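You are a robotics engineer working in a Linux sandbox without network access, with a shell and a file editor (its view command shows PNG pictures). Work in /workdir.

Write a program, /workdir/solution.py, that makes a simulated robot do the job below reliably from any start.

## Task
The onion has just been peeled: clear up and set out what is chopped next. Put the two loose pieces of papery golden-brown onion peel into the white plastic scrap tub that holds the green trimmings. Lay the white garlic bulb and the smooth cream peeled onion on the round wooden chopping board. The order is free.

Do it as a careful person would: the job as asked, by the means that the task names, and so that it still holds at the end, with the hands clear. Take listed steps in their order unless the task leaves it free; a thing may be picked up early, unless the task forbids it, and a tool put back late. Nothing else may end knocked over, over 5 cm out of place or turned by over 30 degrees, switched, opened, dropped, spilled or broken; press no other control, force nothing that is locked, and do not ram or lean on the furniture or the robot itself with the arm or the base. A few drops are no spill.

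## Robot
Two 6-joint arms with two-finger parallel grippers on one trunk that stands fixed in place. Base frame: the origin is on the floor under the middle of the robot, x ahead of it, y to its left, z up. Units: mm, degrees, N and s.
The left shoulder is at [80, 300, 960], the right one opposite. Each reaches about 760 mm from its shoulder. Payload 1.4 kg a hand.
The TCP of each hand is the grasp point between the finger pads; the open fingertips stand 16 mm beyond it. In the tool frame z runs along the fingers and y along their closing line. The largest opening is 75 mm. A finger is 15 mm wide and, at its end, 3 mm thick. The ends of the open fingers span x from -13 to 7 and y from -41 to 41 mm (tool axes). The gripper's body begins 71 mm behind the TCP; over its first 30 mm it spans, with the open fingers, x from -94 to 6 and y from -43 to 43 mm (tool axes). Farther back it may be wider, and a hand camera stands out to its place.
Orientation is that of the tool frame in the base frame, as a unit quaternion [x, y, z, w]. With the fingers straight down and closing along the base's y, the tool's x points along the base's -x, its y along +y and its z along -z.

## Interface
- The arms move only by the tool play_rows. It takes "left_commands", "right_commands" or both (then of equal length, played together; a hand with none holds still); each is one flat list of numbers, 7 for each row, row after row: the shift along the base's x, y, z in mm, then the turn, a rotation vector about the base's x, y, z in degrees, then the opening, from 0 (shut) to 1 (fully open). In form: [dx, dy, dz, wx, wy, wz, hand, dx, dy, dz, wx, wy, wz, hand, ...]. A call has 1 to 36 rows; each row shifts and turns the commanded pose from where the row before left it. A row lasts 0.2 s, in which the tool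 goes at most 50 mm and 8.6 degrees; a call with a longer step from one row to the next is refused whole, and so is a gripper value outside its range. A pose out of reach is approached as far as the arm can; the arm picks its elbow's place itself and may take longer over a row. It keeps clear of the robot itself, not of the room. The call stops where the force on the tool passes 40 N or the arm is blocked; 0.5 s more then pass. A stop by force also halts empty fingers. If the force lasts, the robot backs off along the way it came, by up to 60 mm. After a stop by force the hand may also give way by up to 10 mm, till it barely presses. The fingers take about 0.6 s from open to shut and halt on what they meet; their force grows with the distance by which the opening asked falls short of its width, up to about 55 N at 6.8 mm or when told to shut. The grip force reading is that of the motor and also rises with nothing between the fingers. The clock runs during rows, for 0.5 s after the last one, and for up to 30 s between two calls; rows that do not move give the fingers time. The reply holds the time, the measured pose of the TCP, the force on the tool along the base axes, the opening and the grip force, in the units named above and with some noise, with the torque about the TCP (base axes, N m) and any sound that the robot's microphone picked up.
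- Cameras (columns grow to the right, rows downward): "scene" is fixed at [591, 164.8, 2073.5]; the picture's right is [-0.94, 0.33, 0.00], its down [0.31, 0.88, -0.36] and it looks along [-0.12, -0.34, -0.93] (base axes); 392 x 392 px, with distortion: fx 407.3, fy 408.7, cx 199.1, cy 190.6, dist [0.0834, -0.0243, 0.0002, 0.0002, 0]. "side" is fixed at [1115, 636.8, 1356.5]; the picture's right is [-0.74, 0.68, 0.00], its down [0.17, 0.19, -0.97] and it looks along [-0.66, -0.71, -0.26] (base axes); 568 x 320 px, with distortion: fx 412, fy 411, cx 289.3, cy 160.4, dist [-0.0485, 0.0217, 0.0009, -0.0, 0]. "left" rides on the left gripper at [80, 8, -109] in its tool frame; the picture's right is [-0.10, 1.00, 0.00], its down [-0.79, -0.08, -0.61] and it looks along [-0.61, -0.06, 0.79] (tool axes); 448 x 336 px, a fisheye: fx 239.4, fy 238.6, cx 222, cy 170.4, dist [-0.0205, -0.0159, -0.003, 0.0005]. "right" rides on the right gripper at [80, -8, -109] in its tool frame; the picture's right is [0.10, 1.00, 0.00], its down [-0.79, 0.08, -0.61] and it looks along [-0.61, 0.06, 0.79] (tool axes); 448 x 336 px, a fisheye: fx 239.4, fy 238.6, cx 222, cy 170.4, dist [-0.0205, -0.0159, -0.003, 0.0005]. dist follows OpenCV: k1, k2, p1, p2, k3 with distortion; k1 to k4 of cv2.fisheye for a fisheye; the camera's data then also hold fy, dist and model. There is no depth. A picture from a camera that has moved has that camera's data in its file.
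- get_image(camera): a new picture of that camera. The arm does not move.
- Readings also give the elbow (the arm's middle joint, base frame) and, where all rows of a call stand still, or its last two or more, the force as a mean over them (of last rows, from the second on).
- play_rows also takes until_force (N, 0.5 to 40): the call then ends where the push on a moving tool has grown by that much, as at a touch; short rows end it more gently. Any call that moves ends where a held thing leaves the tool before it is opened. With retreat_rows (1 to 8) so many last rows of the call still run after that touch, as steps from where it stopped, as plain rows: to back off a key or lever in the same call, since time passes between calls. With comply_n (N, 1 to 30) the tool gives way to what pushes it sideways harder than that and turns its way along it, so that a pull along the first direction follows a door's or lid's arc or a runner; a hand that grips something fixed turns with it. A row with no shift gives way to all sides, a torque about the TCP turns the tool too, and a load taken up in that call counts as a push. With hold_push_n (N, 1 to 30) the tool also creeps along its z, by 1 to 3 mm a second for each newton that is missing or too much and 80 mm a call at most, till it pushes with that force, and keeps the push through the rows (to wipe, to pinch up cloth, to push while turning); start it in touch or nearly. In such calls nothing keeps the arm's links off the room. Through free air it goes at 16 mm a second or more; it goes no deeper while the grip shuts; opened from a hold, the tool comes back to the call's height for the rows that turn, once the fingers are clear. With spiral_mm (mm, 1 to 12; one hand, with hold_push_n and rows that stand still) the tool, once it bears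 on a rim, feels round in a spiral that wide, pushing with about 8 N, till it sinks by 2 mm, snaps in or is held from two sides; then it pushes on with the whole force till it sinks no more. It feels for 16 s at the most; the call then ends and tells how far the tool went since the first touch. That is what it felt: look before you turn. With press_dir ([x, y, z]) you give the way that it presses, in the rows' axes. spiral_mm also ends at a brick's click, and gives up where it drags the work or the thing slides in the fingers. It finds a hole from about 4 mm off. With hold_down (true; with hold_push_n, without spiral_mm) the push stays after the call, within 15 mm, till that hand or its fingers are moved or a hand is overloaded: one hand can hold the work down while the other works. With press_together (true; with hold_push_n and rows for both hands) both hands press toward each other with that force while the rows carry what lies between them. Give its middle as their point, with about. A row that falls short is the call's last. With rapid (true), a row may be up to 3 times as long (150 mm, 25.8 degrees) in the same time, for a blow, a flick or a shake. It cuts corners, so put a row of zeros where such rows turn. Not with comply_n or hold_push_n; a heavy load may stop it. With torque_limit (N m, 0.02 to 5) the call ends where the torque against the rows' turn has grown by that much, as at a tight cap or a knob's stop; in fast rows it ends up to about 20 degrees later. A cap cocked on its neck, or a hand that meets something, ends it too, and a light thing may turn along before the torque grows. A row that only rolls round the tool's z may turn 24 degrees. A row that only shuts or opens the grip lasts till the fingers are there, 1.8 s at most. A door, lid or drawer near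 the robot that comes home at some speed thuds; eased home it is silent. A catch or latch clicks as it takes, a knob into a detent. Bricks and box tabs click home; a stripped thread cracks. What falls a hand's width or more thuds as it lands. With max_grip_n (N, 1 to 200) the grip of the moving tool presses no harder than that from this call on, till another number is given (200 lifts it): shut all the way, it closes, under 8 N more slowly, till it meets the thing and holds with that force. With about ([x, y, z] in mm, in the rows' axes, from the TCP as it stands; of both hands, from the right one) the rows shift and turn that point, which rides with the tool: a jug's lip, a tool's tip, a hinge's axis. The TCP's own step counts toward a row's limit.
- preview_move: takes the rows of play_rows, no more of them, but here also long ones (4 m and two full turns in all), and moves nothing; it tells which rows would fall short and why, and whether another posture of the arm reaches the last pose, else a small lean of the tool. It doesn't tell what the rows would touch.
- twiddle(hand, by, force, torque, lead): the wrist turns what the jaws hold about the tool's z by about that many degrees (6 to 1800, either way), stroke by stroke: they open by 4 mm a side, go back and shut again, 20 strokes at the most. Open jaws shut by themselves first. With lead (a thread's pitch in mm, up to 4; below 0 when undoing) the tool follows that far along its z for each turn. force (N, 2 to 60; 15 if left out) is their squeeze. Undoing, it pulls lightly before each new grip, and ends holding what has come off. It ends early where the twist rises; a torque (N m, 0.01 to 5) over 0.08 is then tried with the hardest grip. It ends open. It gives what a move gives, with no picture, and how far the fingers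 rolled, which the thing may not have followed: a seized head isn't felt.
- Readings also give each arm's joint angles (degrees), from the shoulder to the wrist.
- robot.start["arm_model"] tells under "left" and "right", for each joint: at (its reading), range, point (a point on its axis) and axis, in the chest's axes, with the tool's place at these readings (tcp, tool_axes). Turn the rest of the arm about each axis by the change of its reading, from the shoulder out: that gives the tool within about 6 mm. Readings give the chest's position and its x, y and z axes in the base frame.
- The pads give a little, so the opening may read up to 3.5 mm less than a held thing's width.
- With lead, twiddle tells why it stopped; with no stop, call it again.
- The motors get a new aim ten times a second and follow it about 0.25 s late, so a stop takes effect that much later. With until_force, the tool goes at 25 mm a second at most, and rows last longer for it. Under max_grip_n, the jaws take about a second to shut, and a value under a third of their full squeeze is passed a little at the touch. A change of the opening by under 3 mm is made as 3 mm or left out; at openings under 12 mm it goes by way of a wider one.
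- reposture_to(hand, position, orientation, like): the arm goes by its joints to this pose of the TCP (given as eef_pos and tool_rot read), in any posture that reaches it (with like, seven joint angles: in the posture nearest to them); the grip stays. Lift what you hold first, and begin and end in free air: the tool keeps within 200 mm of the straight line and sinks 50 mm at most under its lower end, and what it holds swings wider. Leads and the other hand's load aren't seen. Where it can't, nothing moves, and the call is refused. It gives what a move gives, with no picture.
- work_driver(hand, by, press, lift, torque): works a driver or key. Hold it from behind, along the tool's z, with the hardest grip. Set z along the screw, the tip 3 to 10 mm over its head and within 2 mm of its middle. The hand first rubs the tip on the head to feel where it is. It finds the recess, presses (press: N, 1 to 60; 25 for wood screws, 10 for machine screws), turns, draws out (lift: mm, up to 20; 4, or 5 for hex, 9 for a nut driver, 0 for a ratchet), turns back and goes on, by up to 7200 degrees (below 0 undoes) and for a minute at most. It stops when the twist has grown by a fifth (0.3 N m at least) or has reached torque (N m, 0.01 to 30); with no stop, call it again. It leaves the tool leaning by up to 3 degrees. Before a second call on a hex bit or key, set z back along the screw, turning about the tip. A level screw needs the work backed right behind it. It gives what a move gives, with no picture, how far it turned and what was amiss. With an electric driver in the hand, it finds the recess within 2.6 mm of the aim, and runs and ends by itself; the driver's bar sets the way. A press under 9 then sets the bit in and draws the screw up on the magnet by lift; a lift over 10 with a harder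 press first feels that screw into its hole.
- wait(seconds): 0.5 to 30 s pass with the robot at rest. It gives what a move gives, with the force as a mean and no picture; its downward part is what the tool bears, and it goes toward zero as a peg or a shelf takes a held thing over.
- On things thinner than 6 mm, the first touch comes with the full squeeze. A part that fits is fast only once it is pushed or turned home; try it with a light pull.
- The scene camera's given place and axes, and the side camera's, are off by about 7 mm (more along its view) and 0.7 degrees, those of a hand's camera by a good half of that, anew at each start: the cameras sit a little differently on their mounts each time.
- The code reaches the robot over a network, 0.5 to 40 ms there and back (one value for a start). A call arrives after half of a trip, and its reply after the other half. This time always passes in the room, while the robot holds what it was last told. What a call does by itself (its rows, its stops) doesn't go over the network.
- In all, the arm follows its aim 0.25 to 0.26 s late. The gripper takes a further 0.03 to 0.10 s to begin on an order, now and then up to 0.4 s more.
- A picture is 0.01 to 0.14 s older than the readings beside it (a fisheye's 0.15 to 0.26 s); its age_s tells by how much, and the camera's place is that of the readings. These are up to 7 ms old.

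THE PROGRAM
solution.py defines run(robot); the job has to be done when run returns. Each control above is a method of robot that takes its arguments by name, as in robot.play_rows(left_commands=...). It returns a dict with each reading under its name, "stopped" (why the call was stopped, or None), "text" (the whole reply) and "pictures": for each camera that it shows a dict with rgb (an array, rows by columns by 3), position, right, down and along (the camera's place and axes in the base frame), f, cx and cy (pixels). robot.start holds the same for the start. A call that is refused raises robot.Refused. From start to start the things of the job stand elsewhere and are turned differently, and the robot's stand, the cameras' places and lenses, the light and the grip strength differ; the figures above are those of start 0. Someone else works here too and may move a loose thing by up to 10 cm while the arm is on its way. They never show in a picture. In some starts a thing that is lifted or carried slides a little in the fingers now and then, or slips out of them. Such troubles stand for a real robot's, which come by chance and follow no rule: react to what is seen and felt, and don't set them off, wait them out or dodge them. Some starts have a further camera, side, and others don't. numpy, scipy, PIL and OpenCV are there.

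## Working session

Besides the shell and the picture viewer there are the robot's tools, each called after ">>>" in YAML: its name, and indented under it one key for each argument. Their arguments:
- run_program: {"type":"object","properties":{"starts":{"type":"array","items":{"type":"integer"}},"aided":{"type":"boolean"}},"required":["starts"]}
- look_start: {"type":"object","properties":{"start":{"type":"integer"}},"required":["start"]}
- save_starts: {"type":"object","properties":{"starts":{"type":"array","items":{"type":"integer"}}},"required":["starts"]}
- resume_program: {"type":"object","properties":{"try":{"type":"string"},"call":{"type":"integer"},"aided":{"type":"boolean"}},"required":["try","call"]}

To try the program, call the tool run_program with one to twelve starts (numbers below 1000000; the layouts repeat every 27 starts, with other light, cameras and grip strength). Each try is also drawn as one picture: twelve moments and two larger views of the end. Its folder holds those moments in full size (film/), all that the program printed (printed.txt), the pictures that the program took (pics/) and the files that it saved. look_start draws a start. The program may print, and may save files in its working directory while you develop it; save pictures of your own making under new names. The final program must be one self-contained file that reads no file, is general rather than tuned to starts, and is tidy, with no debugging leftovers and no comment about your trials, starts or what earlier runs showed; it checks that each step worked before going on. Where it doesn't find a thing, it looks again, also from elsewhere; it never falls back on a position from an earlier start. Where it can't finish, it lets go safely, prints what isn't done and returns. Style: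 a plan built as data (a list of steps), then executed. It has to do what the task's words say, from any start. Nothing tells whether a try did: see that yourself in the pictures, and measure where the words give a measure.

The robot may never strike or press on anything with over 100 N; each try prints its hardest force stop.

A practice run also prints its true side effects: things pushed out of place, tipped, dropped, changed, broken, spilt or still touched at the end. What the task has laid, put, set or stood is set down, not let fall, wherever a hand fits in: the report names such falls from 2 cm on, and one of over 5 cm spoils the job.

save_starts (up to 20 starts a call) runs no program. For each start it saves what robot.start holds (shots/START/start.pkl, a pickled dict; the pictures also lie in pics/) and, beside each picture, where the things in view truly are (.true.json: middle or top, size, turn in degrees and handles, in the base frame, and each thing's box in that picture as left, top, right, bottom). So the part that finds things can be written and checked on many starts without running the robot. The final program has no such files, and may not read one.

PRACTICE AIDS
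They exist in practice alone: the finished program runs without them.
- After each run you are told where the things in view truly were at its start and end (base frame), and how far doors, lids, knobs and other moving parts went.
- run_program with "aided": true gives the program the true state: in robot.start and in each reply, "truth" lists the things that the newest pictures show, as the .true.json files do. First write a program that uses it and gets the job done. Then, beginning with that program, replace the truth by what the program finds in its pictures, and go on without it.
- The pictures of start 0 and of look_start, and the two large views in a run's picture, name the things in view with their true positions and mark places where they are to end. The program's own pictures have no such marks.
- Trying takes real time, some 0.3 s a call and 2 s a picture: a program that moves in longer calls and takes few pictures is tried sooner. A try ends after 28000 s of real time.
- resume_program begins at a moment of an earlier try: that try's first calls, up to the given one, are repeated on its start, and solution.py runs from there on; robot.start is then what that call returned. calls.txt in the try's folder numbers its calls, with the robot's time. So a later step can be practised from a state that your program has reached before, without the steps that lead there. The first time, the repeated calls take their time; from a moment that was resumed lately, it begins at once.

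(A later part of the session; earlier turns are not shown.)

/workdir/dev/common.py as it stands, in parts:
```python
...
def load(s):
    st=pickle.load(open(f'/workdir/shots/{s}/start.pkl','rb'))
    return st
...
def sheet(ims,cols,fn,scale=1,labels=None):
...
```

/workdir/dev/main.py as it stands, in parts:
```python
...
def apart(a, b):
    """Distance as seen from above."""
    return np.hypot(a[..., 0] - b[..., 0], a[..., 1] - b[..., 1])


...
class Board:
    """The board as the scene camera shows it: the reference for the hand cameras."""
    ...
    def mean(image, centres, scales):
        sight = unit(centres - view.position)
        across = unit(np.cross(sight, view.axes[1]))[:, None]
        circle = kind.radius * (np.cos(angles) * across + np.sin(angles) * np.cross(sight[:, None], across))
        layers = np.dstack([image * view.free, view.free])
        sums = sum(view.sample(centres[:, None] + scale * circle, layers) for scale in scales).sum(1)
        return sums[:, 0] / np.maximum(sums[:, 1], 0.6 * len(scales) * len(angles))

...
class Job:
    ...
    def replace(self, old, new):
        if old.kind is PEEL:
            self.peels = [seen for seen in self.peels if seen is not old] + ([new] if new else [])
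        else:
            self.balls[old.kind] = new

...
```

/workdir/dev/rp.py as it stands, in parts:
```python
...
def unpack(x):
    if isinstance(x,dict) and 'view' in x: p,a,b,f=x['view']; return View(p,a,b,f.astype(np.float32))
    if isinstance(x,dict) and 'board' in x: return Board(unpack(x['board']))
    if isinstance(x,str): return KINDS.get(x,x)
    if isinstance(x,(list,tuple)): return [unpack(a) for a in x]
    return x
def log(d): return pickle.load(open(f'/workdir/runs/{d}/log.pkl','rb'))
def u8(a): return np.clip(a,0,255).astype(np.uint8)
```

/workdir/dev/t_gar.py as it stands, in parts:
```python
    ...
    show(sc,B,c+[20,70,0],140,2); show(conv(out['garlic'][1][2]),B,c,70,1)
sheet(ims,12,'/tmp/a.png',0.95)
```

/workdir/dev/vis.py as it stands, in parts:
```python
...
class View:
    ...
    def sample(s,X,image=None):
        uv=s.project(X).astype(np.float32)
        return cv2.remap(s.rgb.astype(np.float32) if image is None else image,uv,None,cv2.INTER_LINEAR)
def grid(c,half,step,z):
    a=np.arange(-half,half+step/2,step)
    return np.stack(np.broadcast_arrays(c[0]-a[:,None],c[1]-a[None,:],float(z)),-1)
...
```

```bash
cd /workdir && sed -n 760,1100p dev/main.py; cat dev/trace.py dev/rp.py dev/mk.sh; ls runs dev
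```

```text
        for arm in self.arms:
            scene.hide(placed(arm.pose(), arm.outline()))
        self.board = board = Board(scene)
        self.tub = find_tub(scene, board, board.centre - [150, 300, 0], 480)[0]
        self.balls = {kind: find_ball(kind, scene, board, board.centre, 480) for kind in (ONION, GARLIC)}
        strays = [seen for seen in find_stray_peels(scene, board)
                  if self.tub is None or apart(seen.place, self.tub) > TUB_R]
        self.peels = strays + [seen for seen in self.peels if seen.place[2] == BOARD_Z]
        known = [(seen.place + [0, 0, seen.kind.belly], seen.kind.radius + 6)
                 for seen in (*self.balls.values(), *strays) if seen]
        if self.tub is not None:
            known += [(self.tub, TUB_R + 10), (self.tub - [0, 0, 75], TUB_R)]
        self.fixtures = Terrain.from_scene(scene, board, known)

    def look(self, arm):
        view = arm.view()
        located = self.board.locate(view, wide=not arm.calibrated)
        if located:
            arm.correct(view, located)
        for other in self.arms:
            if not other.calibrated:
                other.shift = arm.shift
        return located or view

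    def employ(self, arm):
        """Makes room for the arm and, at first, lets it find its true place from the board."""
        for other in self.arms:
            if other is not arm:
                self.rest(other)
        for inward in (110, 50, 160):
            if not arm.calibrated:
                place = self.board.centre - inward * toward(arm.bearing(self.board.centre))
                arm.travel(arm.viewpoint(place, self.terrain()), self.terrain())
                self.look(arm)
        if not arm.calibrated:
            raise Trouble(f"the {arm.side} camera cannot make out the board")

    def nearest_arm(self, place):
        arm = min(self.arms, key=lambda arm: apart(arm.shoulder, place))
        self.employ(arm)
        return arm

    def look_at(self, arm, place, swings=(0,)):
        terrain = self.terrain()
        pose, views = arm.viewpoint(place, terrain), []
        for swing in swings:
            arm.travel(arm.swung(pose, swing), terrain)
            views.append(self.look(arm))
        return views

    def search_places(self):
        """Places that cover the near part of the board and the counter beside it."""
        offsets = [(-110, -50), (-20, -110), (-140, 80), (20, 10), (-150, -270), (-190, 230), (-150, -440)]
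        places = self.board.centre + np.c_[offsets, np.zeros(len(offsets))]
        places[:, 2] = self.board.ground(places)
        return list(places)

    def seek_peel(self):
        for place in [seen.place for seen in self.peels] + self.search_places():
            views = self.look_at(self.nearest_arm(place), place + [0, 0, 10], (-7, 0, 7))
            found = [seen for seen in find_peels(views + [self.board.scene], self.board, place, 150)
                     if all(apart(seen.place, ball.place) > 45 for ball in self.balls.values() if ball)
                     and (self.tub is None or apart(seen.place, self.tub) > TUB_R + 20)]
            self.peels = found + [seen for seen in self.peels if apart(seen.place, place) > 60
                                  and all(apart(seen.place, other.place) > 42 for other in found)]
            if found:
                return found[0]
        raise Trouble("no more peel is to be seen")

    def seek_ball(self, kind):
        seen = self.balls[kind]
        for place in ([seen.place] if seen else []) + self.search_places()[::-1]:
            view, = self.look_at(self.nearest_arm(place), place + [0, 0, kind.belly])
            self.balls[kind] = find_ball(kind, view, self.board, place, 130)
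            if self.balls[kind]:
                return self.balls[kind]
        raise Trouble(f"the {kind.name} is not to be seen")

    def seek_tub(self, arm):
        for place in ([] if self.tub is None else [self.tub]) + self.search_places()[:-4:-2]:
            view, = self.look_at(arm, np.r_[place[:2], TUB_Z - 20])
            tub = find_tub(view, self.board, place, 125)[0]
            if tub is not None:
                self.tub = tub
                return view
        raise Trouble("the tub is not to be seen")

    def replace(self, old, new):
        if old.kind is PEEL:
            self.peels = [seen for seen in self.peels if seen is not old] + ([new] if new else [])
        else:
            self.balls[old.kind] = new

    # ---- planning

    def grasps(self, arm, seen):
        """For each of the TILTS the best grasp, as (cost, pose, opening)."""
        terrain = self.terrain(without=seen)
        heading = arm.bearing(seen.place) + np.arange(-84, 85, 6.0)[:, None]
        poses = poses_at(seen.place + [0, 0, seen.kind.grasp] - 4 * toward(heading), heading, TILTS)
        base = (np.max([arm.strain(shifted(poses, back, up=up)) for back, up in ((0, 0), (0, 12), (75, 0))], 0)
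                + ((heading - arm.bearing(seen.place)) / 45) ** 2 + ((TILTS - 20) / 20) ** 2)
        across = 2 * seen.kind.radius + 0 * heading
        if seen.kind is PEEL:
            off = askew(heading, seen.heading)
            across = np.hypot(62 * np.sin(np.radians(off)), 41 * np.cos(np.radians(off)))
            base = base + np.minimum(off / 14, 3.5) ** 2
        openings = (WIDE_OPEN, 66, 58) if seen.kind is PEEL else (WIDE_OPEN,)
        costs = np.array([base + np.clip((across + 26 - opening) / 8, 0, None) ** 2
                          + terrain.crowding(placed(poses, hand_points(opening)))
                          + terrain.crowding(placed(shifted(poses, 30), hand_points(opening))) for opening in openings])
        best = [np.unravel_index(costs[..., k].argmin(), costs.shape[:2]) for k in range(len(TILTS))]
        return [(costs[o, h, k], poses[h, k], openings[o]) for k, (o, h) in enumerate(best)]

    def set_downs(self, arm, seen):
        """For each of the TILTS the best place to set the thing down, as (cost, pose).

        The onion and the garlic go on the board, a peel to where both arms reach it well.
        """
        terrain, kind, centre = self.terrain(without=seen), seen.kind, self.board.centre
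        spots = (grid((480, 0), 140, 14, 0) if kind is PEEL else grid(centre, 180, 15, 0)).reshape(-1, 3)
        spots[:, 2] = self.board.ground(spots)
        rim = BOARD_R - apart(spots, centre)
        if kind is PEEL:
            fit = (np.abs(rim) > 45) & (spots[:, 0] > centre[0] - BOARD_R + 15)
            cost = np.clip(np.max([apart(spots, a.shoulder) for a in self.arms], 0) - 480, 0, None) / 8
        else:
            fit, cost = rim > 50, np.clip((95 - rim) / 15, 0, None) ** 2
        cost = cost + apart(spots, seen.place) / 150
        for room, weight in ((6, 30), (20, 3), (35, 1)):
            ring = np.vstack([scale * toward(np.arange(0, 360, 12)) for scale in np.linspace(0, kind.radius + room, 5)])
            cost = cost + weight * (terrain.depth(spots[:, None] + ring, 2) > 1)
        order = np.argsort(np.where(fit, cost + np.clip(apart(spots, arm.shoulder) - 480, 0, None) / 10, np.inf))[:60]
        spots, cost = spots[order, None, None], cost[order, None, None]
        heading = arm.bearing(spots) + np.arange(-30, 31, 15.0)[:, None]
        poses = poses_at(spots + [0, 0, kind.grasp] - 4 * toward(heading), heading, TILTS)
        cost = (cost + ((heading - (0 if kind is PEEL else arm.bearing(spots))) / 30) ** 2
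                + np.max([arm.strain(shifted(poses, back, up=up)) for back, up in ((0, 0), (0, 25), (75, 0))], 0)
                + terrain.crowding(placed(poses, hand_points(WIDE_OPEN))))
        return [(cost[..., k].min(), peak(poses[..., k, :], -cost[..., k])[0]) for k in range(len(TILTS))]

    def way_into_tub(self, arm, outline):
        """The poses over the tub and for letting go, as low in it as the hand fits; or None."""
        terrain, lowest = self.terrain(), COUNTER_Z + (36, 48)[min(self.binned, 1)]
        swing, tilt, ahead, z = (a.ravel() for a in np.meshgrid(
            (-15, 0, 15), TILTS, np.arange(-16, 17, 4), np.arange(lowest, 975, 3)))
        heading = arm.bearing(self.tub) + swing
        inside = poses_at(self.tub * [1, 1, 0] + ahead[:, None] * toward(heading) + z[:, None] * [0, 0, 1],
                          heading, tilt)
        above = inside.copy()
        above[:, :3] = self.tub + [0, 0, 38] + (ahead * 0.5 - 6)[:, None] * toward(heading)
        cost = (np.maximum(arm.strain(inside), arm.strain(above)) + (z - lowest) / 4 + (swing / 15) ** 2
                + ((tilt - arm.pose()[4]) / 25) ** 2)
        for share in (0, 0.25, 0.5):
            points = placed(inside + share * (above - inside), outline)
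            cost = cost + terrain.crowding(points) / 2 + IMPOSSIBLE * (terrain.depth(points, 2) > 0)
        return (above[cost.argmin()], inside[cost.argmin()]) if cost.min() < IMPOSSIBLE else None

    def reaches_tub(self, arm):
        return self.tub is not None and self.way_into_tub(arm, hand_points(54)) is not None

    def choose_grasp(self, seen, arms):
        """The best (arm, pose, opening), with regard to where the thing has to go from there."""
        options = []
        for arm in arms:
            if seen.kind is PEEL and self.reaches_tub(arm):
                onward = np.zeros(len(TILTS))
            else:
                onward = [cost + 10 for cost, _ in self.set_downs(arm, seen)]
            options += [(cost + more, arm, pose, opening)
                        for (cost, pose, opening), more in zip(self.grasps(arm, seen), onward)]
        cost, *best = min(options, key=lambda option: option[0])
        if cost >= IMPOSSIBLE:
            raise Trouble(f"the {seen.kind.name} is out of reach")
        return best

    # ---- acting

    def inspect(self, arm, seen, pose):
        """Comes close over the thing and finds it once more; None if it is no longer there."""
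        arm.travel(shifted(pose, 75), self.terrain())
        views = []
        for aside in (22, -22) if seen.kind is PEEL else ():
            arm.follow([shifted(pose, 75, aside)], 20)
            views.append(self.look(arm))
        arm.follow([shifted(pose, 50 if seen.kind is PEEL else 62)], 15)
        views.append(self.look(arm))
        if seen.kind is not PEEL:
            return find_ball(seen.kind, views[0], self.board, seen.place, 42)
        found = find_peels(views + [self.board.scene], self.board, seen.place, 30)
        return found[0] if found else None

    def pick_up(self, seen):
        """Takes the thing and lifts it; returns the arm and the pose of the grasp."""
        kind = seen.kind
        arm, pose, opening = self.choose_grasp(seen, self.arms)
        self.employ(arm)
        for _ in range(3):
            fresh = self.inspect(arm, seen, pose)
            if fresh is None:
                raise Trouble(f"the {kind.name} is no longer where it was")
            self.replace(seen, fresh)
            seen, planned = fresh, pose
            _, pose, opening = self.choose_grasp(seen, [arm])
            if apart(pose, planned) < 15 and np.abs(pose - planned)[3:].max() < 25:
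                break
        arm.opening = opening
        arm.settle(shifted(pose, 42), within=2.5)
        arm.follow([shifted(pose, 8)], 10)
        arm.settle(pose, 5)
        arm.set_opening(0, max_grip_n=kind.grip)
        arm.set_opening(0)
        if not kind.widths[0] < arm.width() < kind.widths[1]:
            raise Trouble(f"the fingers missed the {kind.name}")
        self.replace(seen, None)
        held = arm.pose()
        outline = np.vstack([kind.radius * scale * toward(np.arange(0, 360, 30)) + [0, 0, z]
                             for scale, z in ((0.3, 0), (0.75, 0.3 * kind.belly), (1, kind.belly), (0.8, kind.height))])
        arm.load = (seen.place + outline - held[:3]) @ attitude(held)
        arm.lag = np.zeros(3)
        arm.follow([shifted(pose, up=14), shifted(pose, 30, up=14)], 8)
        self.check_hold(arm, kind)
        return arm, seen, held

    def check_hold(self, arm, kind):
        if arm.width() < kind.widths[0]:
            raise Trouble(f"the {kind.name} has slipped from the fingers")

    def set_down(self, arm, seen, held):
        """Sets the thing down as it stood before, and draws the hand back."""
        cost, pose = self.set_downs(arm, seen)[np.abs(TILTS - held[4]).argmin()]
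        if cost >= IMPOSSIBLE:
            raise Trouble(f"there is no place for the {seen.kind.name}")
        place = pose[:3] + 4 * toward(pose[3]) - [0, 0, seen.kind.grasp]
        pose = poses_at(pose[:3] * [1, 1, 0] + [0, 0, place[2] + held[2] - seen.place[2] + 0.5], pose[3], held[4])
        arm.travel(shifted(pose, 15, up=14), self.terrain())
        self.look(arm)
        self.check_hold(arm, seen.kind)
        arm.follow([shifted(pose, up=8)], 8)
        arm.settle(pose, 4)
        self.let_go(arm, WIDE_OPEN)
        arm.follow([shifted(pose, 10, up=6), shifted(pose, 75)], 12)
        self.replace(seen, Sighting(seen.kind, place, seen.heading + pose[3] - held[3], 0))

    def let_go(self, arm, opening):
        arm.set_opening(min(arm.width() + 8, opening))
        arm.set_opening(opening)
        arm.load = None

    def put_in_tub(self, arm):
        """Lowers the held peel into the tub and lets go; False if the tub is out of this arm's reach."""
        for _ in range(4):
            self.seek_tub(arm)
            opening = arm.width() + 12
            way = self.way_into_tub(arm, np.vstack([hand_points(opening), arm.load]))
            if way is None:
                return False
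            arm.travel(way[0], self.terrain())
            arm.settle(way[0], within=3)
            tub = find_tub(self.look(arm), self.board, self.tub, 20)[0]
            if tub is not None:
                break
        else:
            raise Trouble("the tub does not show under the hand")
        above, inside = (pose + np.r_[tub - self.tub, 0, 0] for pose in way)
        self.tub = tub
        arm.settle(above, within=2.5)
        arm.settle((above + inside) / 2, within=2.5)
        arm.settle(inside, 8, within=2)
        self.check_hold(arm, PEEL)
        self.let_go(arm, opening)
        arm.follow([above], 10)
        arm.set_opening(WIDE_OPEN)
        self.binned += 1
        return True

    def carry_out(self, step):
        seen = self.seek_peel() if step.kind is PEEL else self.seek_ball(step.kind)
        if step.kind is not PEEL and self.holds(step):
            return
        arm, seen, held = self.pick_up(seen)
        if not (step.kind is PEEL and self.reaches_tub(arm) and self.put_in_tub(arm)):
            self.set_down(arm, seen, held)

    def holds(self, step):
        if step.kind is PEEL:
            return self.binned >= step.count
        seen = self.balls.get(step.kind)
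        return seen is not None and apart(seen.place, self.board.centre) < BOARD_R - 25

    def recover(self):
        for arm in self.arms:
            if arm.pose()[2] < 1030:
                if arm.width() < 8 or arm.load is None:
                    arm.load = None
                    arm.set_opening(max(arm.width() + 10, 50))
                arm.follow([shifted(arm.pose(), up=15), shifted(arm.pose(), 55, up=25)], 10)
            arm.load = None
            arm.set_opening(WIDE_OPEN)


def run(robot):
    job, tries = Job(robot), Counter()
    while True:
        job.take_stock()
        undone = [step for step in PLAN if not job.holds(step)]
        step = next((step for step in undone if tries[step] < TRIES), None)
        if step is None:
            break
        tries[step] += 1
        try:
            job.carry_out(step)
        except (Trouble, robot.Refused) as trouble:
            print(f"{step.kind.name}: {trouble}")
            job.recover()
    for step in undone:
        print(f"not done: {step.kind.name} {step.count} {step.goal}")


# ---- development tracing
import pickle, time, traceback
np.set_printoptions(precision=1,suppress=True,linewidth=220)
class _Robot:
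    def __init__(s,r): s.r=r; s.start=r.start; s.Refused=r.Refused; s.truth={}; s.n=0; s.t=0; s.pics=0; s.note(r.start)
    def note(s,r):
        if r.get('truth'):
            for n in {t['name'] for t in r['truth']}: s.truth[n]=[t for t in r['truth'] if t['name']==n]
        s.t=r.get('t',s.t)
    def play_rows(s,**k):
        r=s.r.play_rows(**k); s.n+=1; s.note(r); h='left' if 'left_commands' in k else 'right'
        f=np.linalg.norm(r[h+'_contact_force'])
        odd=[l for l in r['text'].split('\n') if any(w in l.lower() for w in ('short','sound','thud','reach','click'))]
        if r['stopped'] or odd: print('   !',s.n,r['stopped'],odd,'F %.0f'%f)
        return r
    def get_image(s,**k):
        r=s.r.get_image(**k); s.n+=1; s.pics+=1; s.note(r); return r
_R=None; _LOG=[]; _J=None
def _say(*a): print('[%d t%.0f]'%(_R.n,_R.t),*a)
def _err(name,place,heading=None):
    T=_R.truth.get(name)
    if not T or _OFF is None: return ''
    t=min(T,key=lambda t:apart(np.array(t['centre'])+_OFF,place)); e=(place-np.array(t['centre'])-_OFF)[:2]
    return ' ERR %s'%e+('' if heading is None else ' %.0f (tilt %s)'%((heading-t['yaw']+90)%180-90,t['tilt']))
_OFF=None
def _s(f): return 'None' if f is None else '%s %s h%.0f s%.2f%s'%(f.kind.name.split()[-1],f.place,f.heading,f.score,_err(f.kind.name,f.place,f.heading if f.kind is PEEL else None))
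def _pack(x):
    if isinstance(x,View): return dict(view=(x.picture,x.position,x.axes,x.free>0))
    if isinstance(x,Board): return dict(board=_pack(x.scene))
    if isinstance(x,Kind): return x.name
    if isinstance(x,Sighting): return tuple(_pack(a) for a in x)
    if isinstance(x,(list,tuple)): return [_pack(a) for a in x]
    return x
def _wrap(owner,name,after,keep=False):
    f=owner[name] if isinstance(owner,dict) else getattr(owner,name)
    def g(*a,**k):
        r=f(*a,**k); after(r,*a,**k)
        if keep: _LOG.append((name,_R.n,_pack(a),_pack(r),dict(_R.truth),_OFF))
        return r
    if isinstance(owner,dict): owner[name]=g
    else: setattr(owner,name,g)
def _stock(r,j):
    global _OFF
    if 'round chopping board' in _R.truth: _OFF=(j.board.centre-_R.truth['round chopping board'][0]['centre'])*[1,1,0]
    _say('STOCK board',j.board.centre,'tub',j.tub,'' if j.tub is None else _err('scrap tub',j.tub),'|',*[_s(b)+' |' for b in [*j.balls.values(),*j.peels]])
    _LOG.append(('stock',_R.n,_pack(j.board),j.fixtures.heights.astype(np.int16),dict(_R.truth),_OFF))
_wrap(Job,'take_stock',_stock)
_wrap(Board,'locate',lambda r,b,v,wide:_say('  locate',('WIDE' if wide else ''),'FAILED' if r is None else '%.2f d %s %s'%(b.likeness(r),r.position-v.position,turn_of(r.axes.T@v.axes))))
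_wrap(Job,'employ',lambda r,j,a:_say('employ',a.side,'shift',a.shift,'twist',a.twist,'mount',a.mount))
_wrap(globals(),'find_peels',lambda r,*a:_say(' peels',*[_s(f)+' |' for f in r]),True)
_wrap(globals(),'find_ball',lambda r,k,v,*a:v.fisheye and _say(' ball',_s(r)),True)
_wrap(globals(),'find_tub',lambda r,v,*a:v.fisheye and _say(' tub',r[0],'%.2f'%r[1],'' if r[0] is None else _err('scrap tub',r[0])),True)
_wrap(Job,'choose_grasp',lambda r,j,seen,arms:_say(' grasp',r[0].side,r[1],r[2],'cost %.1f'%j.grasps(r[0],seen)[int(np.argmin(abs(TILTS-r[1][4])))][0]))
_wrap(Arm,'settle',lambda r,a,p,*x,**k:_say('  settle',p,'off',a.pose()-p,'F',np.array(a.reply[a.side+'_contact_force'])))
_wrap(Arm,'set_opening',lambda r,a,o,**k:_say('  opening %.0f -> %.1f grip %.1f'%(o,a.width(),a.reply[a.side+'_gripper_force'])))
_run=run
def run(robot):
    global _R
    _R=_Robot(robot); t0=time.process_time()
    try: _run(_R)
    except Exception: traceback.print_exc(file=__import__('sys').stdout)
    pickle.dump(_LOG,open('log.pkl','wb'))
    print('\n'*3+'END t %.0f calls %d pics %d cpu %.0f'%(_R.t,_R.n,_R.pics,time.process_time()-t0))
from common import load,truth,pickle,glob,sheet
from main import *
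import sys,time
np.set_printoptions(precision=1,suppress=True,linewidth=220)
KINDS={k.name:k for k in (PEEL,ONION,GARLIC)}
def unpack(x):
    if isinstance(x,dict) and 'view' in x: p,a,b,f=x['view']; return View(p,a,b,f.astype(np.float32))
    if isinstance(x,dict) and 'board' in x: return Board(unpack(x['board']))
    if isinstance(x,str): return KINDS.get(x,x)
    if isinstance(x,(list,tuple)): return [unpack(a) for a in x]
    return x
def log(d): return pickle.load(open(f'/workdir/runs/{d}/log.pkl','rb'))
def u8(a): return np.clip(a,0,255).astype(np.uint8)
cd /workdir/dev; cat main.py trace.py > ../solution.py; python3 -m pyflakes main.py 2>/dev/null; python3 -c "import ast;ast.parse(open('../solution.py').read())"
dev:
collect.py
common.py
explore1.py
explore2.py
kin.py
main.py
mk.sh
peel.py
peel2.py
peel3.py
rp.py
t_col.py
t_fft.py
t_find.py
t_gar.py
t_gar2.py
t_geo.py
t_lat.py
t_lay.py
t_p1.py
t_p2.py
t_p3.py
t_p4.py
t_p5.py
t_p6.py
t_plan.py
t_reach.py
t_reg.py
t_reg2.py
t_ring.py
t_show.py
t_st.py
t_tip.py
t_tip2.py
t_top.py
t_top2.py
t_tub.py
trace.py
vis.py

runs:
003_start1
004_start1
005_start0
005_start11
005_start12
005_start15
005_start18
005_start2
005_start21
005_start25
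005_start3
005_start4
005_start6
005_start9
006_start0
006_start4
```

View /workdir/start0/pics/000_scene.png

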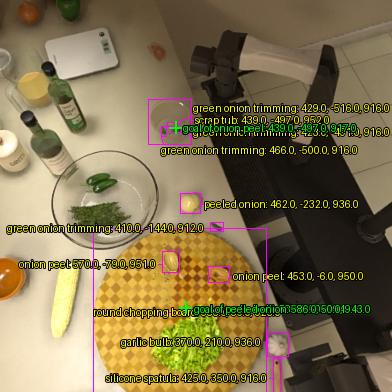

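```bash
cd /workdir && cat dev/common.py dev/t_p6.py dev/peel3.py; grep -v locate runs/006_start0/printed.txt | head -90; ls runs/006_start0 runs/005_start0
```

```text
import pickle, json, glob, numpy as np, cv2
def load(s):
    st=pickle.load(open(f'/workdir/shots/{s}/start.pkl','rb'))
    return st
def truth(s,cam='scene'):
    return json.load(open(f'/workdir/shots/{s}/pics/000_{cam}.true.json'))['things']
def pics(st):
    return st['pictures'] if 'pictures' in st else st
def sheet(ims,cols,fn,scale=1,labels=None):
    h=max(i.shape[0] for i in ims); w=max(i.shape[1] for i in ims)
    rows=(len(ims)+cols-1)//cols
    H,W=int(h*scale),int(w*scale)
    out=np.zeros((rows*H,cols*W,3),np.uint8)
    for k,i in enumerate(ims):
        j=cv2.resize(i,None,fx=scale,fy=scale,interpolation=cv2.INTER_CUBIC if scale>1 else cv2.INTER_AREA)[:H,:W].copy()
        if labels is not None: cv2.putText(j,str(labels[k]),(4,16),0,0.55,(0,255,255),2)
        r,c=divmod(k,cols); out[r*H:r*H+j.shape[0],c*W:c*W+j.shape[1]]=j
    cv2.imwrite(fn,out[...,::-1])
def project(p,X):
    X=np.asarray(X,float); sh=X.shape[:-1]
    R=np.array([p['right'],p['down'],p['along']]); c=(X.reshape(-1,3)-p['position'])@R.T
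    d=np.asarray(p['dist'])
    if p['model']=='fisheye':
        r=np.hypot(c[:,0],c[:,1])+1e-9; th=np.arctan2(r,c[:,2]); t2=th*th
        td=th*(1+d[0]*t2+d[1]*t2**2+d[2]*t2**3+d[3]*t2**4)
        x=c[:,0]/r*td; y=c[:,1]/r*td
    else:
        x=c[:,0]/c[:,2]; y=c[:,1]/c[:,2]; r2=x*x+y*y; k=1+d[0]*r2+d[1]*r2*r2+d[4]*r2**3
        x,y=x*k+2*d[2]*x*y+d[3]*(r2+2*x*x), y*k+d[2]*(r2+2*y*y)+2*d[3]*x*y
    return np.stack([x*p['f']+p['cx'],y*p['fy']+p['cy']],-1).reshape(sh+(2,))
def ortho(p,c,half,z,res):
    n=int(2*half/res); a=(np.arange(n)-(n-1)/2)*res
    X=np.stack(np.broadcast_arrays(c[0]-a[:,None],c[1]-a[None,:],z),-1)
    uv=project(p,X).astype(np.float32)
    return cv2.remap(p['rgb'],uv[...,0],uv[...,1],cv2.INTER_CUBIC)
from t_p5 import *
import peel3
from scipy.ndimage import maximum_filter, gaussian_filter
C={}
sels={'near':near,'surv':surv,'near+sc':lambda out,i,sc:near(out,i,sc)+[sc],'surv+sc':lambda out,i,sc:surv(out,i,sc)+[sc]}
def test2(post,names=sels,fk={},verbose=False,**kw):
    for nm in names:
        E={0:[],1:[]}
        for s,(sc,T,out) in enumerate(D):
            for i,t in enumerate([t for t in T if t['name']=='onion peel']):
                c=np.array(t['centre']); key=(nm,s,i,str(kw))
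                if key not in C: C[key]=relief(sels[nm](out,i,sc),c,75,940,**kw)
                X,G=C[key]; f=fit_shell(X,post(G),c,**fk)
                e=(turn([0,0,-t['yaw']])@np.r_[f[1]-c[:2],0])[:2]
                E[int(t['tilt']>0)].append([*e,(f[2]-t['yaw']+90)%180-90,f[0]*100])
        print('  %-8s'%nm,*['| mean %s sd %s min %.0f'%(np.mean(a,0),np.std(a,0),np.min(a,0)[3]) for a in E.values()])
if __name__=='__main__':
  for name,post in [('dil',lambda G:maximum_filter(G,3)),('dilz',lambda G:maximum_filter(G,(3,1,1))),('clip',lambda G:np.maximum(G,-0.05)),('dil+clip',lambda G:np.maximum(maximum_filter(G,3),-0.05)),('dilz+clip0',lambda G:np.maximum(maximum_filter(G,(3,1,1)),0))]:
    for size in [(29,19,17),(28,18,16)]:
        print(name,size); test2(post,fk=dict(size=size,leans=(0,25,45)))
from vis import *
def seen(v,X):
    uv=v.project(X); h,w=v.rgb.shape[:2]
    return (uv[...,0]>2)&(uv[...,0]<w-3)&(uv[...,1]>2)&(uv[...,1]<(135 if v.fisheye else h-3))
HEIGHTS=np.arange(0,37,3.)
def relief(views,centre,half,floor,step=1.5,soft=1.2,win=2.2,eps=0.02):
    X=grid(centre,half,step,floor); n=len(X); wide=grid(centre,half+step*30,step,floor); tex=[]
    for v in views:
        im=blur(v.sample(wide,blur(v.rgb,0.5)),soft/step); g=np.log(im+12)@np.array([.45,.45,.1],np.float32)
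        w=cv2.erode((seen(v,wide)&(im[...,0]>0.98*im[...,1])).astype(np.uint8),np.ones((3,3))).astype(np.float32)
        f=np.dstack([cv2.Sobel(g,-1,1,0),cv2.Sobel(g,-1,0,1)])/(8*step)*w[...,None]
        tex.append(f/np.sqrt(blur((f*f).sum(-1),win/step)+(eps/2)**2)[...,None])
    def lift(v,a,h):
        k=(v.position[2]-floor)/(v.position[2]-floor-h); foot=(X[0,0,:2]-v.position[:2])/step
        A=np.array([[k,0,foot[1]*(1-k)+30],[0,k,foot[0]*(1-k)+30]])
        return cv2.warpAffine(a,A,(n,n),flags=cv2.INTER_LINEAR|cv2.WARP_INVERSE_MAP)
    pairs=list(itertools.combinations(range(len(views)),2)); agree=lambda a,b:blur((a*b).sum(-1),win/step)
    flat=[np.max([agree(a,b) for b in tex if b is not a],0) for a in tex]
    flat=[np.mean([agree(a,b) for b in tex if b is not a],0)*.5+.5*f for a,f in zip(tex,flat)]
    out=[]
    for h in HEIGHTS:
        L=[lift(v,t,h) for v,t in zip(views,tex)]
        out.append(np.mean([agree(L[i],L[j]) for i,j in pairs],0)-np.mean([lift(v,f,h) for v,f in zip(views,flat)],0))
    return X,np.array(out)
def shell(lean,yaw,size=(29,19,17),pitch=0):
    a,e=np.meshgrid(np.radians(np.arange(0,360,10)),np.radians([0,5,14,28,42,56]))
    P=np.stack([np.cos(a)*np.cos(e),np.sin(a)*np.cos(e),-np.sin(e)],-1).reshape(-1,3)*size
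    P=P@turn([lean,0,0]).T@turn([0,pitch,0]).T; P[:,2]+=1-P[:,2].min() if lean else size[2]
    P[:,:2]-=(P[:,:2].max(0)+P[:,:2].min(0))/2
    return P@turn([0,0,yaw]).T
def fit_shell(X,G,at,span=21,leans=(0,25,50),size=(29,19,17)):
    step=X[0,0,0]-X[1,0,0]; n=int(span/step); m=int(34/step)+n
    G=np.pad(G,((0,0),(m,m),(m,m))); i,j=np.round((X[0,0,:2]-at[:2])/step).astype(int)
    W=np.lib.stride_tricks.sliding_window_view(G[:,i:i+2*m+1,j:j+2*m+1],(2*n+1,2*n+1),(1,2)); best=(-9,)
    for lean in leans:
        for yaw in range(0,360 if lean else 180,10):
            P=shell(lean,yaw,size); k=np.clip(np.round(P[:,2]/3),0,len(G)-1).astype(int); a,b=(m-n-np.round(P[:,:2]/step).astype(int)).T
            S=W[k,a,b].mean(0); a,b=np.unravel_index(S.argmax(),S.shape)
            if S[a,b]>best[0]: best=(S[a,b],X[0,0,:2]-step*np.array([i+a-n,j+b-n]),yaw,lean)
    return best
[3 t4] STOCK board [605.6  52.  940. ] tub [ 455.6 -490.   995. ]  ERR [-3.  5.] | onion [ 481.6 -227.   910. ] h0 s1.00 ERR [0. 3.] | bulb [393.6 211.  910. ] h0 s0.87 ERR [ 4. -1.] |
[5 t10] employ left shift [18.6 -0.8  3.3] twist [ 3.8 -1.7 -1.7] mount [-6.1  2.5  1.8]
[11 t20]  peels peel [585.6 -79.  940. ] h90 s0.12 ERR [-4. -2.] 0 (tilt 0) | peel [470.1  -2.5 940. ] h120 s0.08 ERR [-2.5  1.5] -20 (tilt 36) |
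[11 t20]  grasp right [584.3 -82.8 960.   70.8  44. ] 75.0 cost 5.1
[14 t31] employ right shift [21.2 -2.8 -4.3] twist [-2.1  1.8  3.4] mount [0. 0. 0.]
[21 t42]  peels peel [588.6 -82.  940. ] h80 s0.27 ERR [-1. -5.] -10 (tilt 0) |
[21 t42]  grasp right [586.9 -85.6 960.   64.4  40. ] 75.0 cost 3.5
[23 t44]   settle [ 575.2 -109.9  992.2   64.4   40. ] off [ 1.4 -0.8  2.2  0.1  0.3] F [-3.8 -1.2 -1.9]
[28 t50]   settle [586.9 -85.6 960.   64.4  40. ] off [ 1.3  0.6 -2.4  0.3  0.8] F [6.7 1.1 3. ]
[29 t54]   opening 0 -> 40.3 grip 7.5
[30 t55]   opening 0 -> 40.3 grip 7.8
[33 t63]  tub [ 461.6 -504.   995. ] 0.73  ERR [ 3. -9.]
[35 t66]   settle [ 454.5 -500.4 1033.   -26.9   20. ] off [-1.4  2.8  1.7  0.7 -0.1] F [-3.8  2.7 -1.1]
[36 t66]  tub [ 458.6 -503.   995. ] 0.69  ERR [ 0. -8.]
[37 t67]   settle [ 451.5 -499.4 1033.   -26.9   20. ] off [ 1.3  1.8 -0.2  0.7 -0.1] F [ 2.8 -0.6  2.7]
[40 t70]   settle [ 453.3 -500.3  991.   -26.9   20. ] off [ 0.7 -0.1  2.   0.3 -0.7] F [ 0.1  1.6 -2. ]
[42 t73]   settle [ 455.  -501.2  949.   -26.9   20. ] off [-0.4 -0.2 -0.2  0.4 -1. ] F [ 4.5 -1.8  0.5]
[43 t75]   opening 48 -> 48.4 grip 0.1
[44 t76]   opening 52 -> 52.3 grip 0.0
[46 t80]   opening 75 -> 74.9 grip 0.1
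[48 t83] STOCK board [605.6  52.  940. ] tub [ 455.6 -492.   995. ]  ERR [-3.  3.] | onion [ 481.6 -227.   910. ] h0 s1.00 ERR [0. 3.] | bulb [393.6 211.  910. ] h0 s0.85 ERR [ 4. -1.] | peel [470.1  -2.5 940. ] h120 s0.08 ERR [-2.5  1.5] -20 (tilt 36) |
[48 t83] employ right shift [21.6 -1.5 -3.6] twist [-1.5 -0.6  2.6] mount [0.1 0.6 0.4]
[54 t93]  peels peel [471.6  -4.  940. ] h120 s0.11 ERR [-1. -0.] -20 (tilt 36) |
[54 t93]  grasp right [472.4  -7.9 960.  101.7  40. ] 75.0 cost 5.0
[54 t93] employ right shift [22.4 -3.3 -4.8] twist [-2.2  2.   3.5] mount [-0.4  0.9  0.5]
   ! 58 None ['right hand out of reach, approached as far as the arm can: row 3 (row 3: joint 4 at its end (1 is at the shoulder); short by 14.0 mm and 1.0 degrees)'] F 8
[61 t102]  peels peel [471.6  -5.5 940. ] h130 s0.12 ERR [-1.  -1.5] -10 (tilt 36) |
[61 t102]  grasp right [467.8  -4.2 960.  -18.4  40. ] 75.0 cost 7.6
[68 t113]  peels
onion peel: the onion peel is no longer where it was
[69 t115]   opening 75 -> 74.9 grip 0.0
[70 t116]   opening 85 -> 74.9 grip 0.0
[72 t120]   opening 75 -> 74.9 grip 0.2
[74 t125] STOCK board [605.6  52.  940. ] tub [ 455.6 -492.   995. ]  ERR [-3.  3.] | onion [ 481.6 -227.   910. ] h0 s1.00 ERR [0. 3.] | bulb [393.6 211.  910. ] h0 s0.88 ERR [ 4. -1.] | peel [471.6  -5.5 940. ] h130 s0.12 ERR [-1.  -1.5] -10 (tilt 36) |
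[74 t125] employ right shift [18.4 -1.8 -4. ] twist [-1.7  4.2  3.1] mount [-0.3  1.7  1.4]
[80 t135]  peels peel [473.1  -5.5 940. ] h130 s0.09 ERR [ 0.5 -1.5] -10 (tilt 36) |
[80 t135]  grasp right [469.3  -4.2 960.  -18.5  36. ] 75.0 cost 7.3
[80 t135] employ right shift [22.3 -3.2 -3.9] twist [-2.1  2.1  3.5] mount [-0.4  0.9  0.9]
[87 t145]  peels
onion peel: the onion peel is no longer where it was
[88 t146]   opening 75 -> 74.9 grip 0.1
[89 t147]   opening 85 -> 74.9 grip 0.0
   ! 90 None ['right hand out of reach, approached as far as the arm can: row 10 (row 10: joint 4 at its end (1 is at the shoulder); short by 10.0 mm and 0.0 degrees)'] F 3
[91 t151]   opening 75 -> 74.9 grip 0.1
[93 t156] STOCK board [605.6  52.  940. ] tub [ 455.6 -492.   995. ]  ERR [-3.  3.] | onion [ 481.6 -227.   910. ] h0 s1.00 ERR [0. 3.] | bulb [393.6 211.  910. ] h0 s0.87 ERR [ 4. -1.] | peel [473.1  -5.5 940. ] h130 s0.09 ERR [ 0.5 -1.5] -10 (tilt 36) |
[93 t156] employ right shift [18.3 -1.9 -4.2] twist [-1.5  4.   3.4] mount [-0.6  1.8  1.3]
[99 t166]  peels peel [473.1  -5.5 940. ] h130 s0.10 ERR [ 0.5 -1.5] -10 (tilt 36) |
[99 t166]  grasp right [469.3  -4.2 960.  -18.5  36. ] 75.0 cost 7.3
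[99 t166] employ right shift [22.3 -3.1 -4. ] twist [-2.1  2.   3.5] mount [-0.5  0.6  0.9]
[106 t176]  peels
onion peel: the onion peel is no longer where it was
[107 t178]   opening 75 -> 74.9 grip 0.0
[108 t179]   opening 85 -> 74.9 grip 0.0
[110 t182]   opening 75 -> 74.9 grip 0.0
[112 t188] STOCK board [605.6  52.1 940. ] tub [ 455.6 -491.9  995. ]  ERR [-3.  3.] | onion [ 481.6 -226.9  910. ] h0 s1.00 ERR [0. 3.] | bulb [393.6 211.1 910. ] h0 s0.87 ERR [ 4. -1.] | peel [473.1  -5.5 940. ] h130 s0.10 ERR [ 0.5 -1.5] -10 (tilt 36) |
[112 t188] employ right shift [18.4 -1.9 -4.2] twist [-1.6  4.   3.4] mount [-0.5  1.8  1. ]
[118 t198]  peels peel [471.6  -4.  940. ] h120 s0.09 ERR [-1. -0.] -20 (tilt 36) |
[118 t198]  grasp right [472.4  -7.9 960.  101.7  40. ] 75.0 cost 5.0
[118 t198] employ right shift [22.6 -3.4 -4. ] twist [-2.1  2.   3.5] mount [-0.3  0.6  0.8]
[125 t207]  peels peel [473.1  -5.5 940. ] h130 s0.10 ERR [ 0.5 -1.5] -10 (tilt 36) |
[125 t207]  grasp right [469.3  -4.2 960.  -18.5  40. ] 75.0 cost 7.6
[132 t219]  peels
onion peel: the onion peel is no longer where it was
[133 t220]   opening 75 -> 74.9 grip 0.0
[134 t221]   opening 85 -> 74.9 grip 0.0
[136 t225]   opening 75 -> 74.9 grip 0.0
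[138 t230] STOCK board [605.6  52.  940. ] tub [ 455.6 -492.   995. ]  ERR [-3.  3.] | onion [ 481.6 -227.   910. ] h0 s1.00 ERR [0. 3.] | bulb [393.6 212.  910. ] h0 s0.88 ERR [4. 0.] | peel [473.1  -5.5 940. ] h130 s0.10 ERR [ 0.5 -1.5] -10 (tilt 36) |
[138 t230] employ right shift [18.7 -2.1 -4.4] twist [-1.7  4.2  3.3] mount [-0.3  1.9  1.2]
[144 t240]  peels peel [473.1  -5.5 940. ] h130 s0.10 ERR [ 0.5 -1.5] -10 (tilt 36) |
[144 t240]  grasp right [469.3  -4.2 960.  -18.5  36. ] 75.0 cost 7.3
[144 t240] employ right shift [22.5 -3.4 -3.8] twist [-2.1  2.   3.5] mount [-0.3  0.8  1.2]
[151 t250]  peels
onion peel: the onion peel is no longer where it was
[152 t252]   opening 75 -> 74.9 grip 0.1
[153 t253]   opening 85 -> 74.9 grip 0.1
[155 t256]   opening 75 -> 74.9 grip 0.0
[157 t262] STOCK board [605.6  52.  940. ] tub [ 455.6 -492.   995. ]  ERR [-3.  3.] | onion [ 481.6 -227.   910. ] h0 s1.00 ERR [0. 3.] | bulb [393.6 211.  910. ] h0 s0.87 ERR [ 4. -1.] | peel [473.1  -5.5 940. ] h130 s0.10 ERR [ 0.5 -1.5] -10 (tilt 36) |
[157 t262] employ right shift [17.7 -1.7 -4.3] twist [-1.5  4.1  3.4] mount [-0.7  1.7  1.2]
[163 t272]  peels peel [471.6  -4.  940. ] h120 s0.10 ERR [-1. -0.] -20 (tilt 36) |
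[163 t272]  grasp right [472.4  -7.9 960.  101.7  40. ] 75.0 cost 5.0
[163 t272] employ right shift [22.4 -3.4 -3.8] twist [-2.1  2.   3.5] mount [-0.5  0.7  1.1]
[170 t281]  peels peel [473.1  -5.5 940. ] h130 s0.11 ERR [ 0.5 -1.5] -10 (tilt 36) |
[170 t281]  grasp right [469.3  -4.2 960.  -18.5  40. ] 75.0 cost 7.6
[177 t292]  peels
onion peel: the onion peel is no longer where it was
[178 t294]   opening 75 -> 74.9 grip 0.1
[179 t295]   opening 85 -> 74.9 grip 0.0
[181 t299]   opening 75 -> 74.9 grip 0.2
[183 t304] STOCK board [605.6  52.  940. ] tub [ 455.6 -492.   995. ]  ERR [-3.  3.] | onion [ 481.6 -227.   910. ] h0 s1.00 ERR [0. 3.] | bulb [393.6 212.  910. ] h0 s0.86 ERR [4. 0.] | peel [473.1  -5.5 940. ] h130 s0.11 ERR [ 0.5 -1.5] -10 (tilt 36) |
[183 t304] employ right shift [18.4 -2.1 -4.3] twist [-1.7  4.2  3.2] mount [-0.8  1.6  1.5]
runs/005_start0:
calls.txt
film
film.png
log.pkl
pics
printed.txt
reg.pkl
reg.txt
solution.py

runs/006_start0:
calls.txt
film
film.png
log.pkl
pics
printed.txt
solution.py
```

```bash
cd /workdir/dev && cat t_p5.py | head -40; cat > mkset.py <<'EOF'
# builds a common set of peel cases: (tag, views, scene, around, half, truths[(centre,yaw,tilt)])
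from rp import *
import vis
cases=[]
for d in sorted(glob.glob('/workdir/runs/005_*')):
    sc,T,out=pickle.load(open(d+'/reg.pkl','rb'))
    print(d,len(out),[type(o) for o in out[:1]], [ (t['name'],t['centre']) for t in T if 'board' in t['name'] or 'onion peel'==t['name']])
    print([ (o[0] if not isinstance(o[0],vis.View) else 'V') for o in out] if isinstance(out,list) else list(out))
    break
EOF
python3 mkset.py
```

```text
from common import *
from peel3 import *
import sys,time
np.set_printoptions(precision=1,suppress=True,linewidth=200)
D=[pickle.load(open(d+'/reg.pkl','rb')) for d in sorted(glob.glob('../runs/005_*'))]
def test(sel,verbose=False,fk={},**kw):
    E={0:[],1:[]}
    for sc,T,out in D:
        for i,t in enumerate([t for t in T if t['name']=='onion peel']):
            V=sel(out,i,sc); c=np.array(t['centre'])
            X,G=relief(V,c,75,940,**kw); f=fit_shell(X,G,c,**fk)
            e=(turn([0,0,-t['yaw']])@np.r_[f[1]-c[:2],0])[:2]
            E[int(t['tilt']>0)].append([*e,(f[2]-t['yaw']+90)%180-90,f[3],f[0]*100])
    for k in E:
        a=np.array(E[k]); print('  ',k,'mean',a.mean(0),'sd',a.std(0),'minscore %.1f'%a[:,4].min())
        if verbose: print(a.T)
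near=lambda out,i,sc:[o[2] for o in out['peel%d'%i]]
surv=lambda out,i,sc:[o[2] for o in out['survey']]
if __name__=='__main__':
    test(near,True); print('survey'); test(surv,True)
    print('both'); test(lambda out,i,sc:near(out,i,sc)+surv(out,i,sc)[1:2],True)
    print('scene'); test(lambda out,i,sc:near(out,i,sc)+[sc],True)
    for size in [(28,18,17),(30,20,18),(30,18,20),(27,17,15)]:
        print(size); test(near,fk=dict(size=size))Traceback (most recent call last):
  File "/workdir/dev/mkset.py", line 7, in <module>
    print(d,len(out),[type(o) for o in out[:1]], [ (t['name'],t['centre']) for t in T if 'board' in t['name'] or 'onion peel'==t['name']])
                                       ~~~^^^^
KeyError: slice(None, 1, None)
```

```bash
cd /workdir/dev && cat > mkset.py <<'EOF'
from rp import *
import vis
for d in sorted(glob.glob('/workdir/runs/005_*'))[:2]:
    sc,T,out=pickle.load(open(d+'/reg.pkl','rb'))
    print(d,[ (t['name'],t['centre'],t['yaw'],t['tilt']) for t in T if 'board' in t['name'] or 'onion peel'==t['name']])
    print(type(sc),sc.position,sc.pic['position'])
    for k,v in out.items(): print(k,[[type(x).__name__ for x in o] for o in v],[o[2].position for o in v if o[2] is not None])
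for d in ('006_start0','006_start4'):
    L=log(d)
    print(d,[(e[0],e[1]) for e in L if e[0]=='find_peels'].__len__())
EOF
python3 mkset.py; sed -n 1,60p t_reg2.py
```

```text
/workdir/runs/005_start0 [('onion peel', [453.0, -6.0, 950.0], 140.0, 36), ('onion peel', [570.0, -79.0, 951.0], -90.0, 0), ('round chopping board', [586.0, 50.0, 925.0], -155.0, 0)]
<class 'vis.View'> [ 571.4  162.8 2073.5] [ 591.   164.8 2073.5]
survey [['str', 'View', 'View', 'tuple', 'dict'], ['str', 'View', 'View', 'tuple', 'dict'], ['str', 'View', 'View', 'tuple', 'dict']] [array([ 323.9,   75.4, 1136.3]), array([ 349.9,  110.1, 1137.5]), array([ 372.3,  149. , 1134.9])]
garlic [['str', 'View', 'View', 'tuple', 'dict'], ['str', 'View', 'View', 'tuple', 'dict'], ['str', 'View', 'View', 'tuple', 'dict']] [array([ 283.6,  202.7, 1108.3]), array([ 293.8,  238.1, 1108.6]), array([ 299.3,  274.5, 1108.6])]
peel0 [['str', 'View', 'View', 'tuple', 'dict'], ['str', 'View', 'View', 'tuple', 'dict'], ['str', 'View', 'View', 'tuple', 'dict']] [array([ 394.1, -122.8, 1088.9]), array([ 373.2,  -88.3, 1089. ]), array([ 349.8,  -56. , 1081.5])]
peel1 [['str', 'View', 'View', 'tuple', 'dict'], ['str', 'View', 'View', 'tuple', 'dict'], ['str', 'View', 'View', 'tuple', 'dict']] [array([ 462.4, -185.9, 1066.9]), array([ 450.8, -150.4, 1065.3]), array([ 435.2, -114.2, 1063.6])]
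onion [['str', 'View', 'View', 'tuple', 'dict'], ['str', 'View', 'View', 'tuple', 'dict'], ['str', 'View', 'View', 'tuple', 'dict']] [array([ 373.9, -294.4, 1103.5]), array([ 371. , -262.9, 1104.1]), array([ 365. , -228.8, 1104. ])]
tub [['str', 'View', 'NoneType', 'tuple', 'dict'], ['str', 'View', 'NoneType', 'tuple', 'dict'], ['str', 'View', 'View', 'tuple', 'dict']] [array([ 326.1, -416.8, 1154.5])]
other [['str', 'View', 'View', 'tuple', 'dict']] [array([ 314.8, -102.9, 1150. ])]
/workdir/runs/005_start11 [('onion peel', [544.0, -142.0, 950.0], -97.0, 36), ('onion peel', [620.0, -229.0, 951.0], -90.0, 0), ('round chopping board', [636.0, -100.0, 925.0], -155.0, 0)]
<class 'vis.View'> [ 281.2 -237.5 2109.3] [ 286.2 -246.9 2109.3]
garlic [['str', 'View', 'View', 'tuple', 'dict'], ['str', 'View', 'View', 'tuple', 'dict'], ['str', 'View', 'View', 'tuple', 'dict']] [array([ 319.2,   99.2, 1108.9]), array([ 339.2,  126.5, 1106.9]), array([ 356.5,  156.3, 1107.1])]
other [['str', 'View', 'View', 'tuple', 'dict']] [array([ 341. ,   67.7, 1123.6])]
survey [['str', 'View', 'View', 'tuple', 'dict'], ['str', 'View', 'View', 'tuple', 'dict'], ['str', 'View', 'View', 'tuple', 'dict']] [array([ 390.7, -246.2, 1142.2]), array([ 380.9, -202.4, 1142.1]), array([ 367.1, -160.6, 1141.5])]
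peel0 [['str', 'View', 'View', 'tuple', 'dict'], ['str', 'View', 'View', 'tuple', 'dict'], ['str', 'View', 'View', 'tuple', 'dict']] [array([ 437.5, -224.7, 1083.3]), array([ 429.8, -186.7, 1083.4]), array([ 416.9, -148.8, 1076.8])]
peel1 [['str', 'View', 'View', 'tuple', 'dict'], ['str', 'View', 'View', 'tuple', 'dict'], ['str', 'View', 'View', 'tuple', 'dict']] [array([ 477.7, -291.7, 1064.6]), array([ 476.5, -252.9, 1063.6]), array([ 471.4, -214.9, 1064.4])]
onion [['str', 'View', 'View', 'tuple', 'dict'], ['str', 'View', 'View', 'tuple', 'dict'], ['str', 'View', 'View', 'tuple', 'dict']] [array([ 390.6, -396.9, 1103.4]), array([ 399.4, -364.7, 1101.8]), array([ 405.4, -329.9, 1101.2])]
tub [['str', 'View', 'NoneType', 'tuple', 'dict'], ['str', 'View', 'NoneType', 'tuple', 'dict'], ['str', 'View', 'NoneType', 'tuple', 'dict']] []
006_start0 17
006_start4 50
from common import *
from vis import *
import time,sys,os
cv2.setNumThreads(1)
np.set_printoptions(precision=1,suppress=True,linewidth=200)
for d in sys.argv[1:]:
    st,log=pickle.load(open(d+'/log.pkl','rb'))
    sc=View(log[0][2]['pictures']['scene']); T=log[0][2]['truth']; b=[t['centre'] for t in T if 'board' in t['name']][0]
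    sc=sc.moved(np.r_[b[:2]-find_board(sc),0]); M=BoardMap(sc); out={}; s=d+'\n'
    for t,c,r in log[1:]:
        if c=='scene': continue
        v=View(r['pictures'][c]); f=M.locate(v); m=f[1]
        tcp=lambda v:v.position+np.array([0,-2.7,135.4])@v.axes
        out.setdefault(t,[]).append((c,v,m,f,r['arm']))
        if len(out[t])==2 or t=='other':
            s+=f'  {c[0]} {t}: none' if m is None else '  %s %s %.2f %d '%(c[0],t,f[0],f[2])+str(Ro.from_matrix(m.axes.T@v.axes).as_rotvec(degrees=True))+str(tcp(m)-tcp(v))
            s+='\n'
    pickle.dump((sc,T,out),open(d+'/reg.pkl','wb')); open(d+'/reg.txt','w').write(s)
```

```bash
cd /workdir/dev && cat > cases.py <<'EOF'
from rp import *
import vis,os
def conv(v):
    w=View(v.pic,v.position,v.axes)
    if w.fisheye: w.free[140:]=0
    return w
def cases():
    C=[]
    for d in sorted(glob.glob('/workdir/runs/005_*')):
        sc,T,out=pickle.load(open(d+'/reg.pkl','rb')); sc=conv(sc); b=Board(sc)
        P=[(np.array(t['centre']),t['yaw'],t['tilt']) for t in T if t['name']=='onion peel']
        for k in ('survey','peel0','peel1'):
            V=[conv(o[2]) for o in out[k] if o[2] is not None]
            at=np.mean([p[0] for p in P],0) if k=='survey' else P[int(k[-1])][0]
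            C.append(dict(tag=d[-11:].split('_')[-1]+k,views=V,board=b,around=np.r_[at[:2],940],half=150 if k=='survey' else 30,T=P,near=k!='survey'))
    for d in sorted(glob.glob('/workdir/runs/0*/log.pkl')):
        if d.split('/')[-2]<'006': continue
        seen=set()
        for name,n,a,r,T,off in pickle.load(open(d,'rb')):
            if name!='find_peels' or off is None: continue
            V,b,around,half=unpack(a)[:4]
            if around[2]!=940: continue
            key=tuple(np.round(V[0].position/25))+tuple(np.round(V[2].position/25))+(len([t for t in T['onion peel'] if t['centre'][2]>940]),)
            if key in seen: continue
            seen.add(key)
            P=[(np.array(t['centre'])+off,t['yaw'],t['tilt']) for t in T['onion peel'] if t['centre'][2]>940 and t['centre'][2]<965]
            C.append(dict(tag=d.split('/')[-2][1:].replace('start','')+'_%d'%n,views=V[:-1],board=b,around=around,half=half,T=P,near=half<50))
    return C
if __name__=='__main__':
    C=cases(); print(len(C),[c['tag'] for c in C][36:])
    ims=[];lab=[]
    for c in C:
        if not c['near']: continue
        for p in c['T']:
            if p[2]>0 and apart(p[0],c['around'])<30:
                for v in (c['views'][0],c['views'][2],c['board'].scene):
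                    ims.append(u8(v.sample(grid(p[0],60,0.75,950)))); lab.append(c['tag'] if v is c['views'][0] else '')
    sheet(ims,9,'/tmp/a.png',1,lab)
EOF
python3 cases.py
```

```text
59 ['06_0_11', '06_0_21', '06_0_54', '06_0_61', '06_0_68', '06_0_80', '06_0_87', '06_0_99', '06_0_106', '06_0_125', '06_4_11', '06_4_18', '06_4_44', '06_4_50', '06_4_56', '06_4_62', '06_4_114', '06_4_136', '06_4_143', '06_4_171', '06_4_178', '06_4_185', '06_4_192']
```

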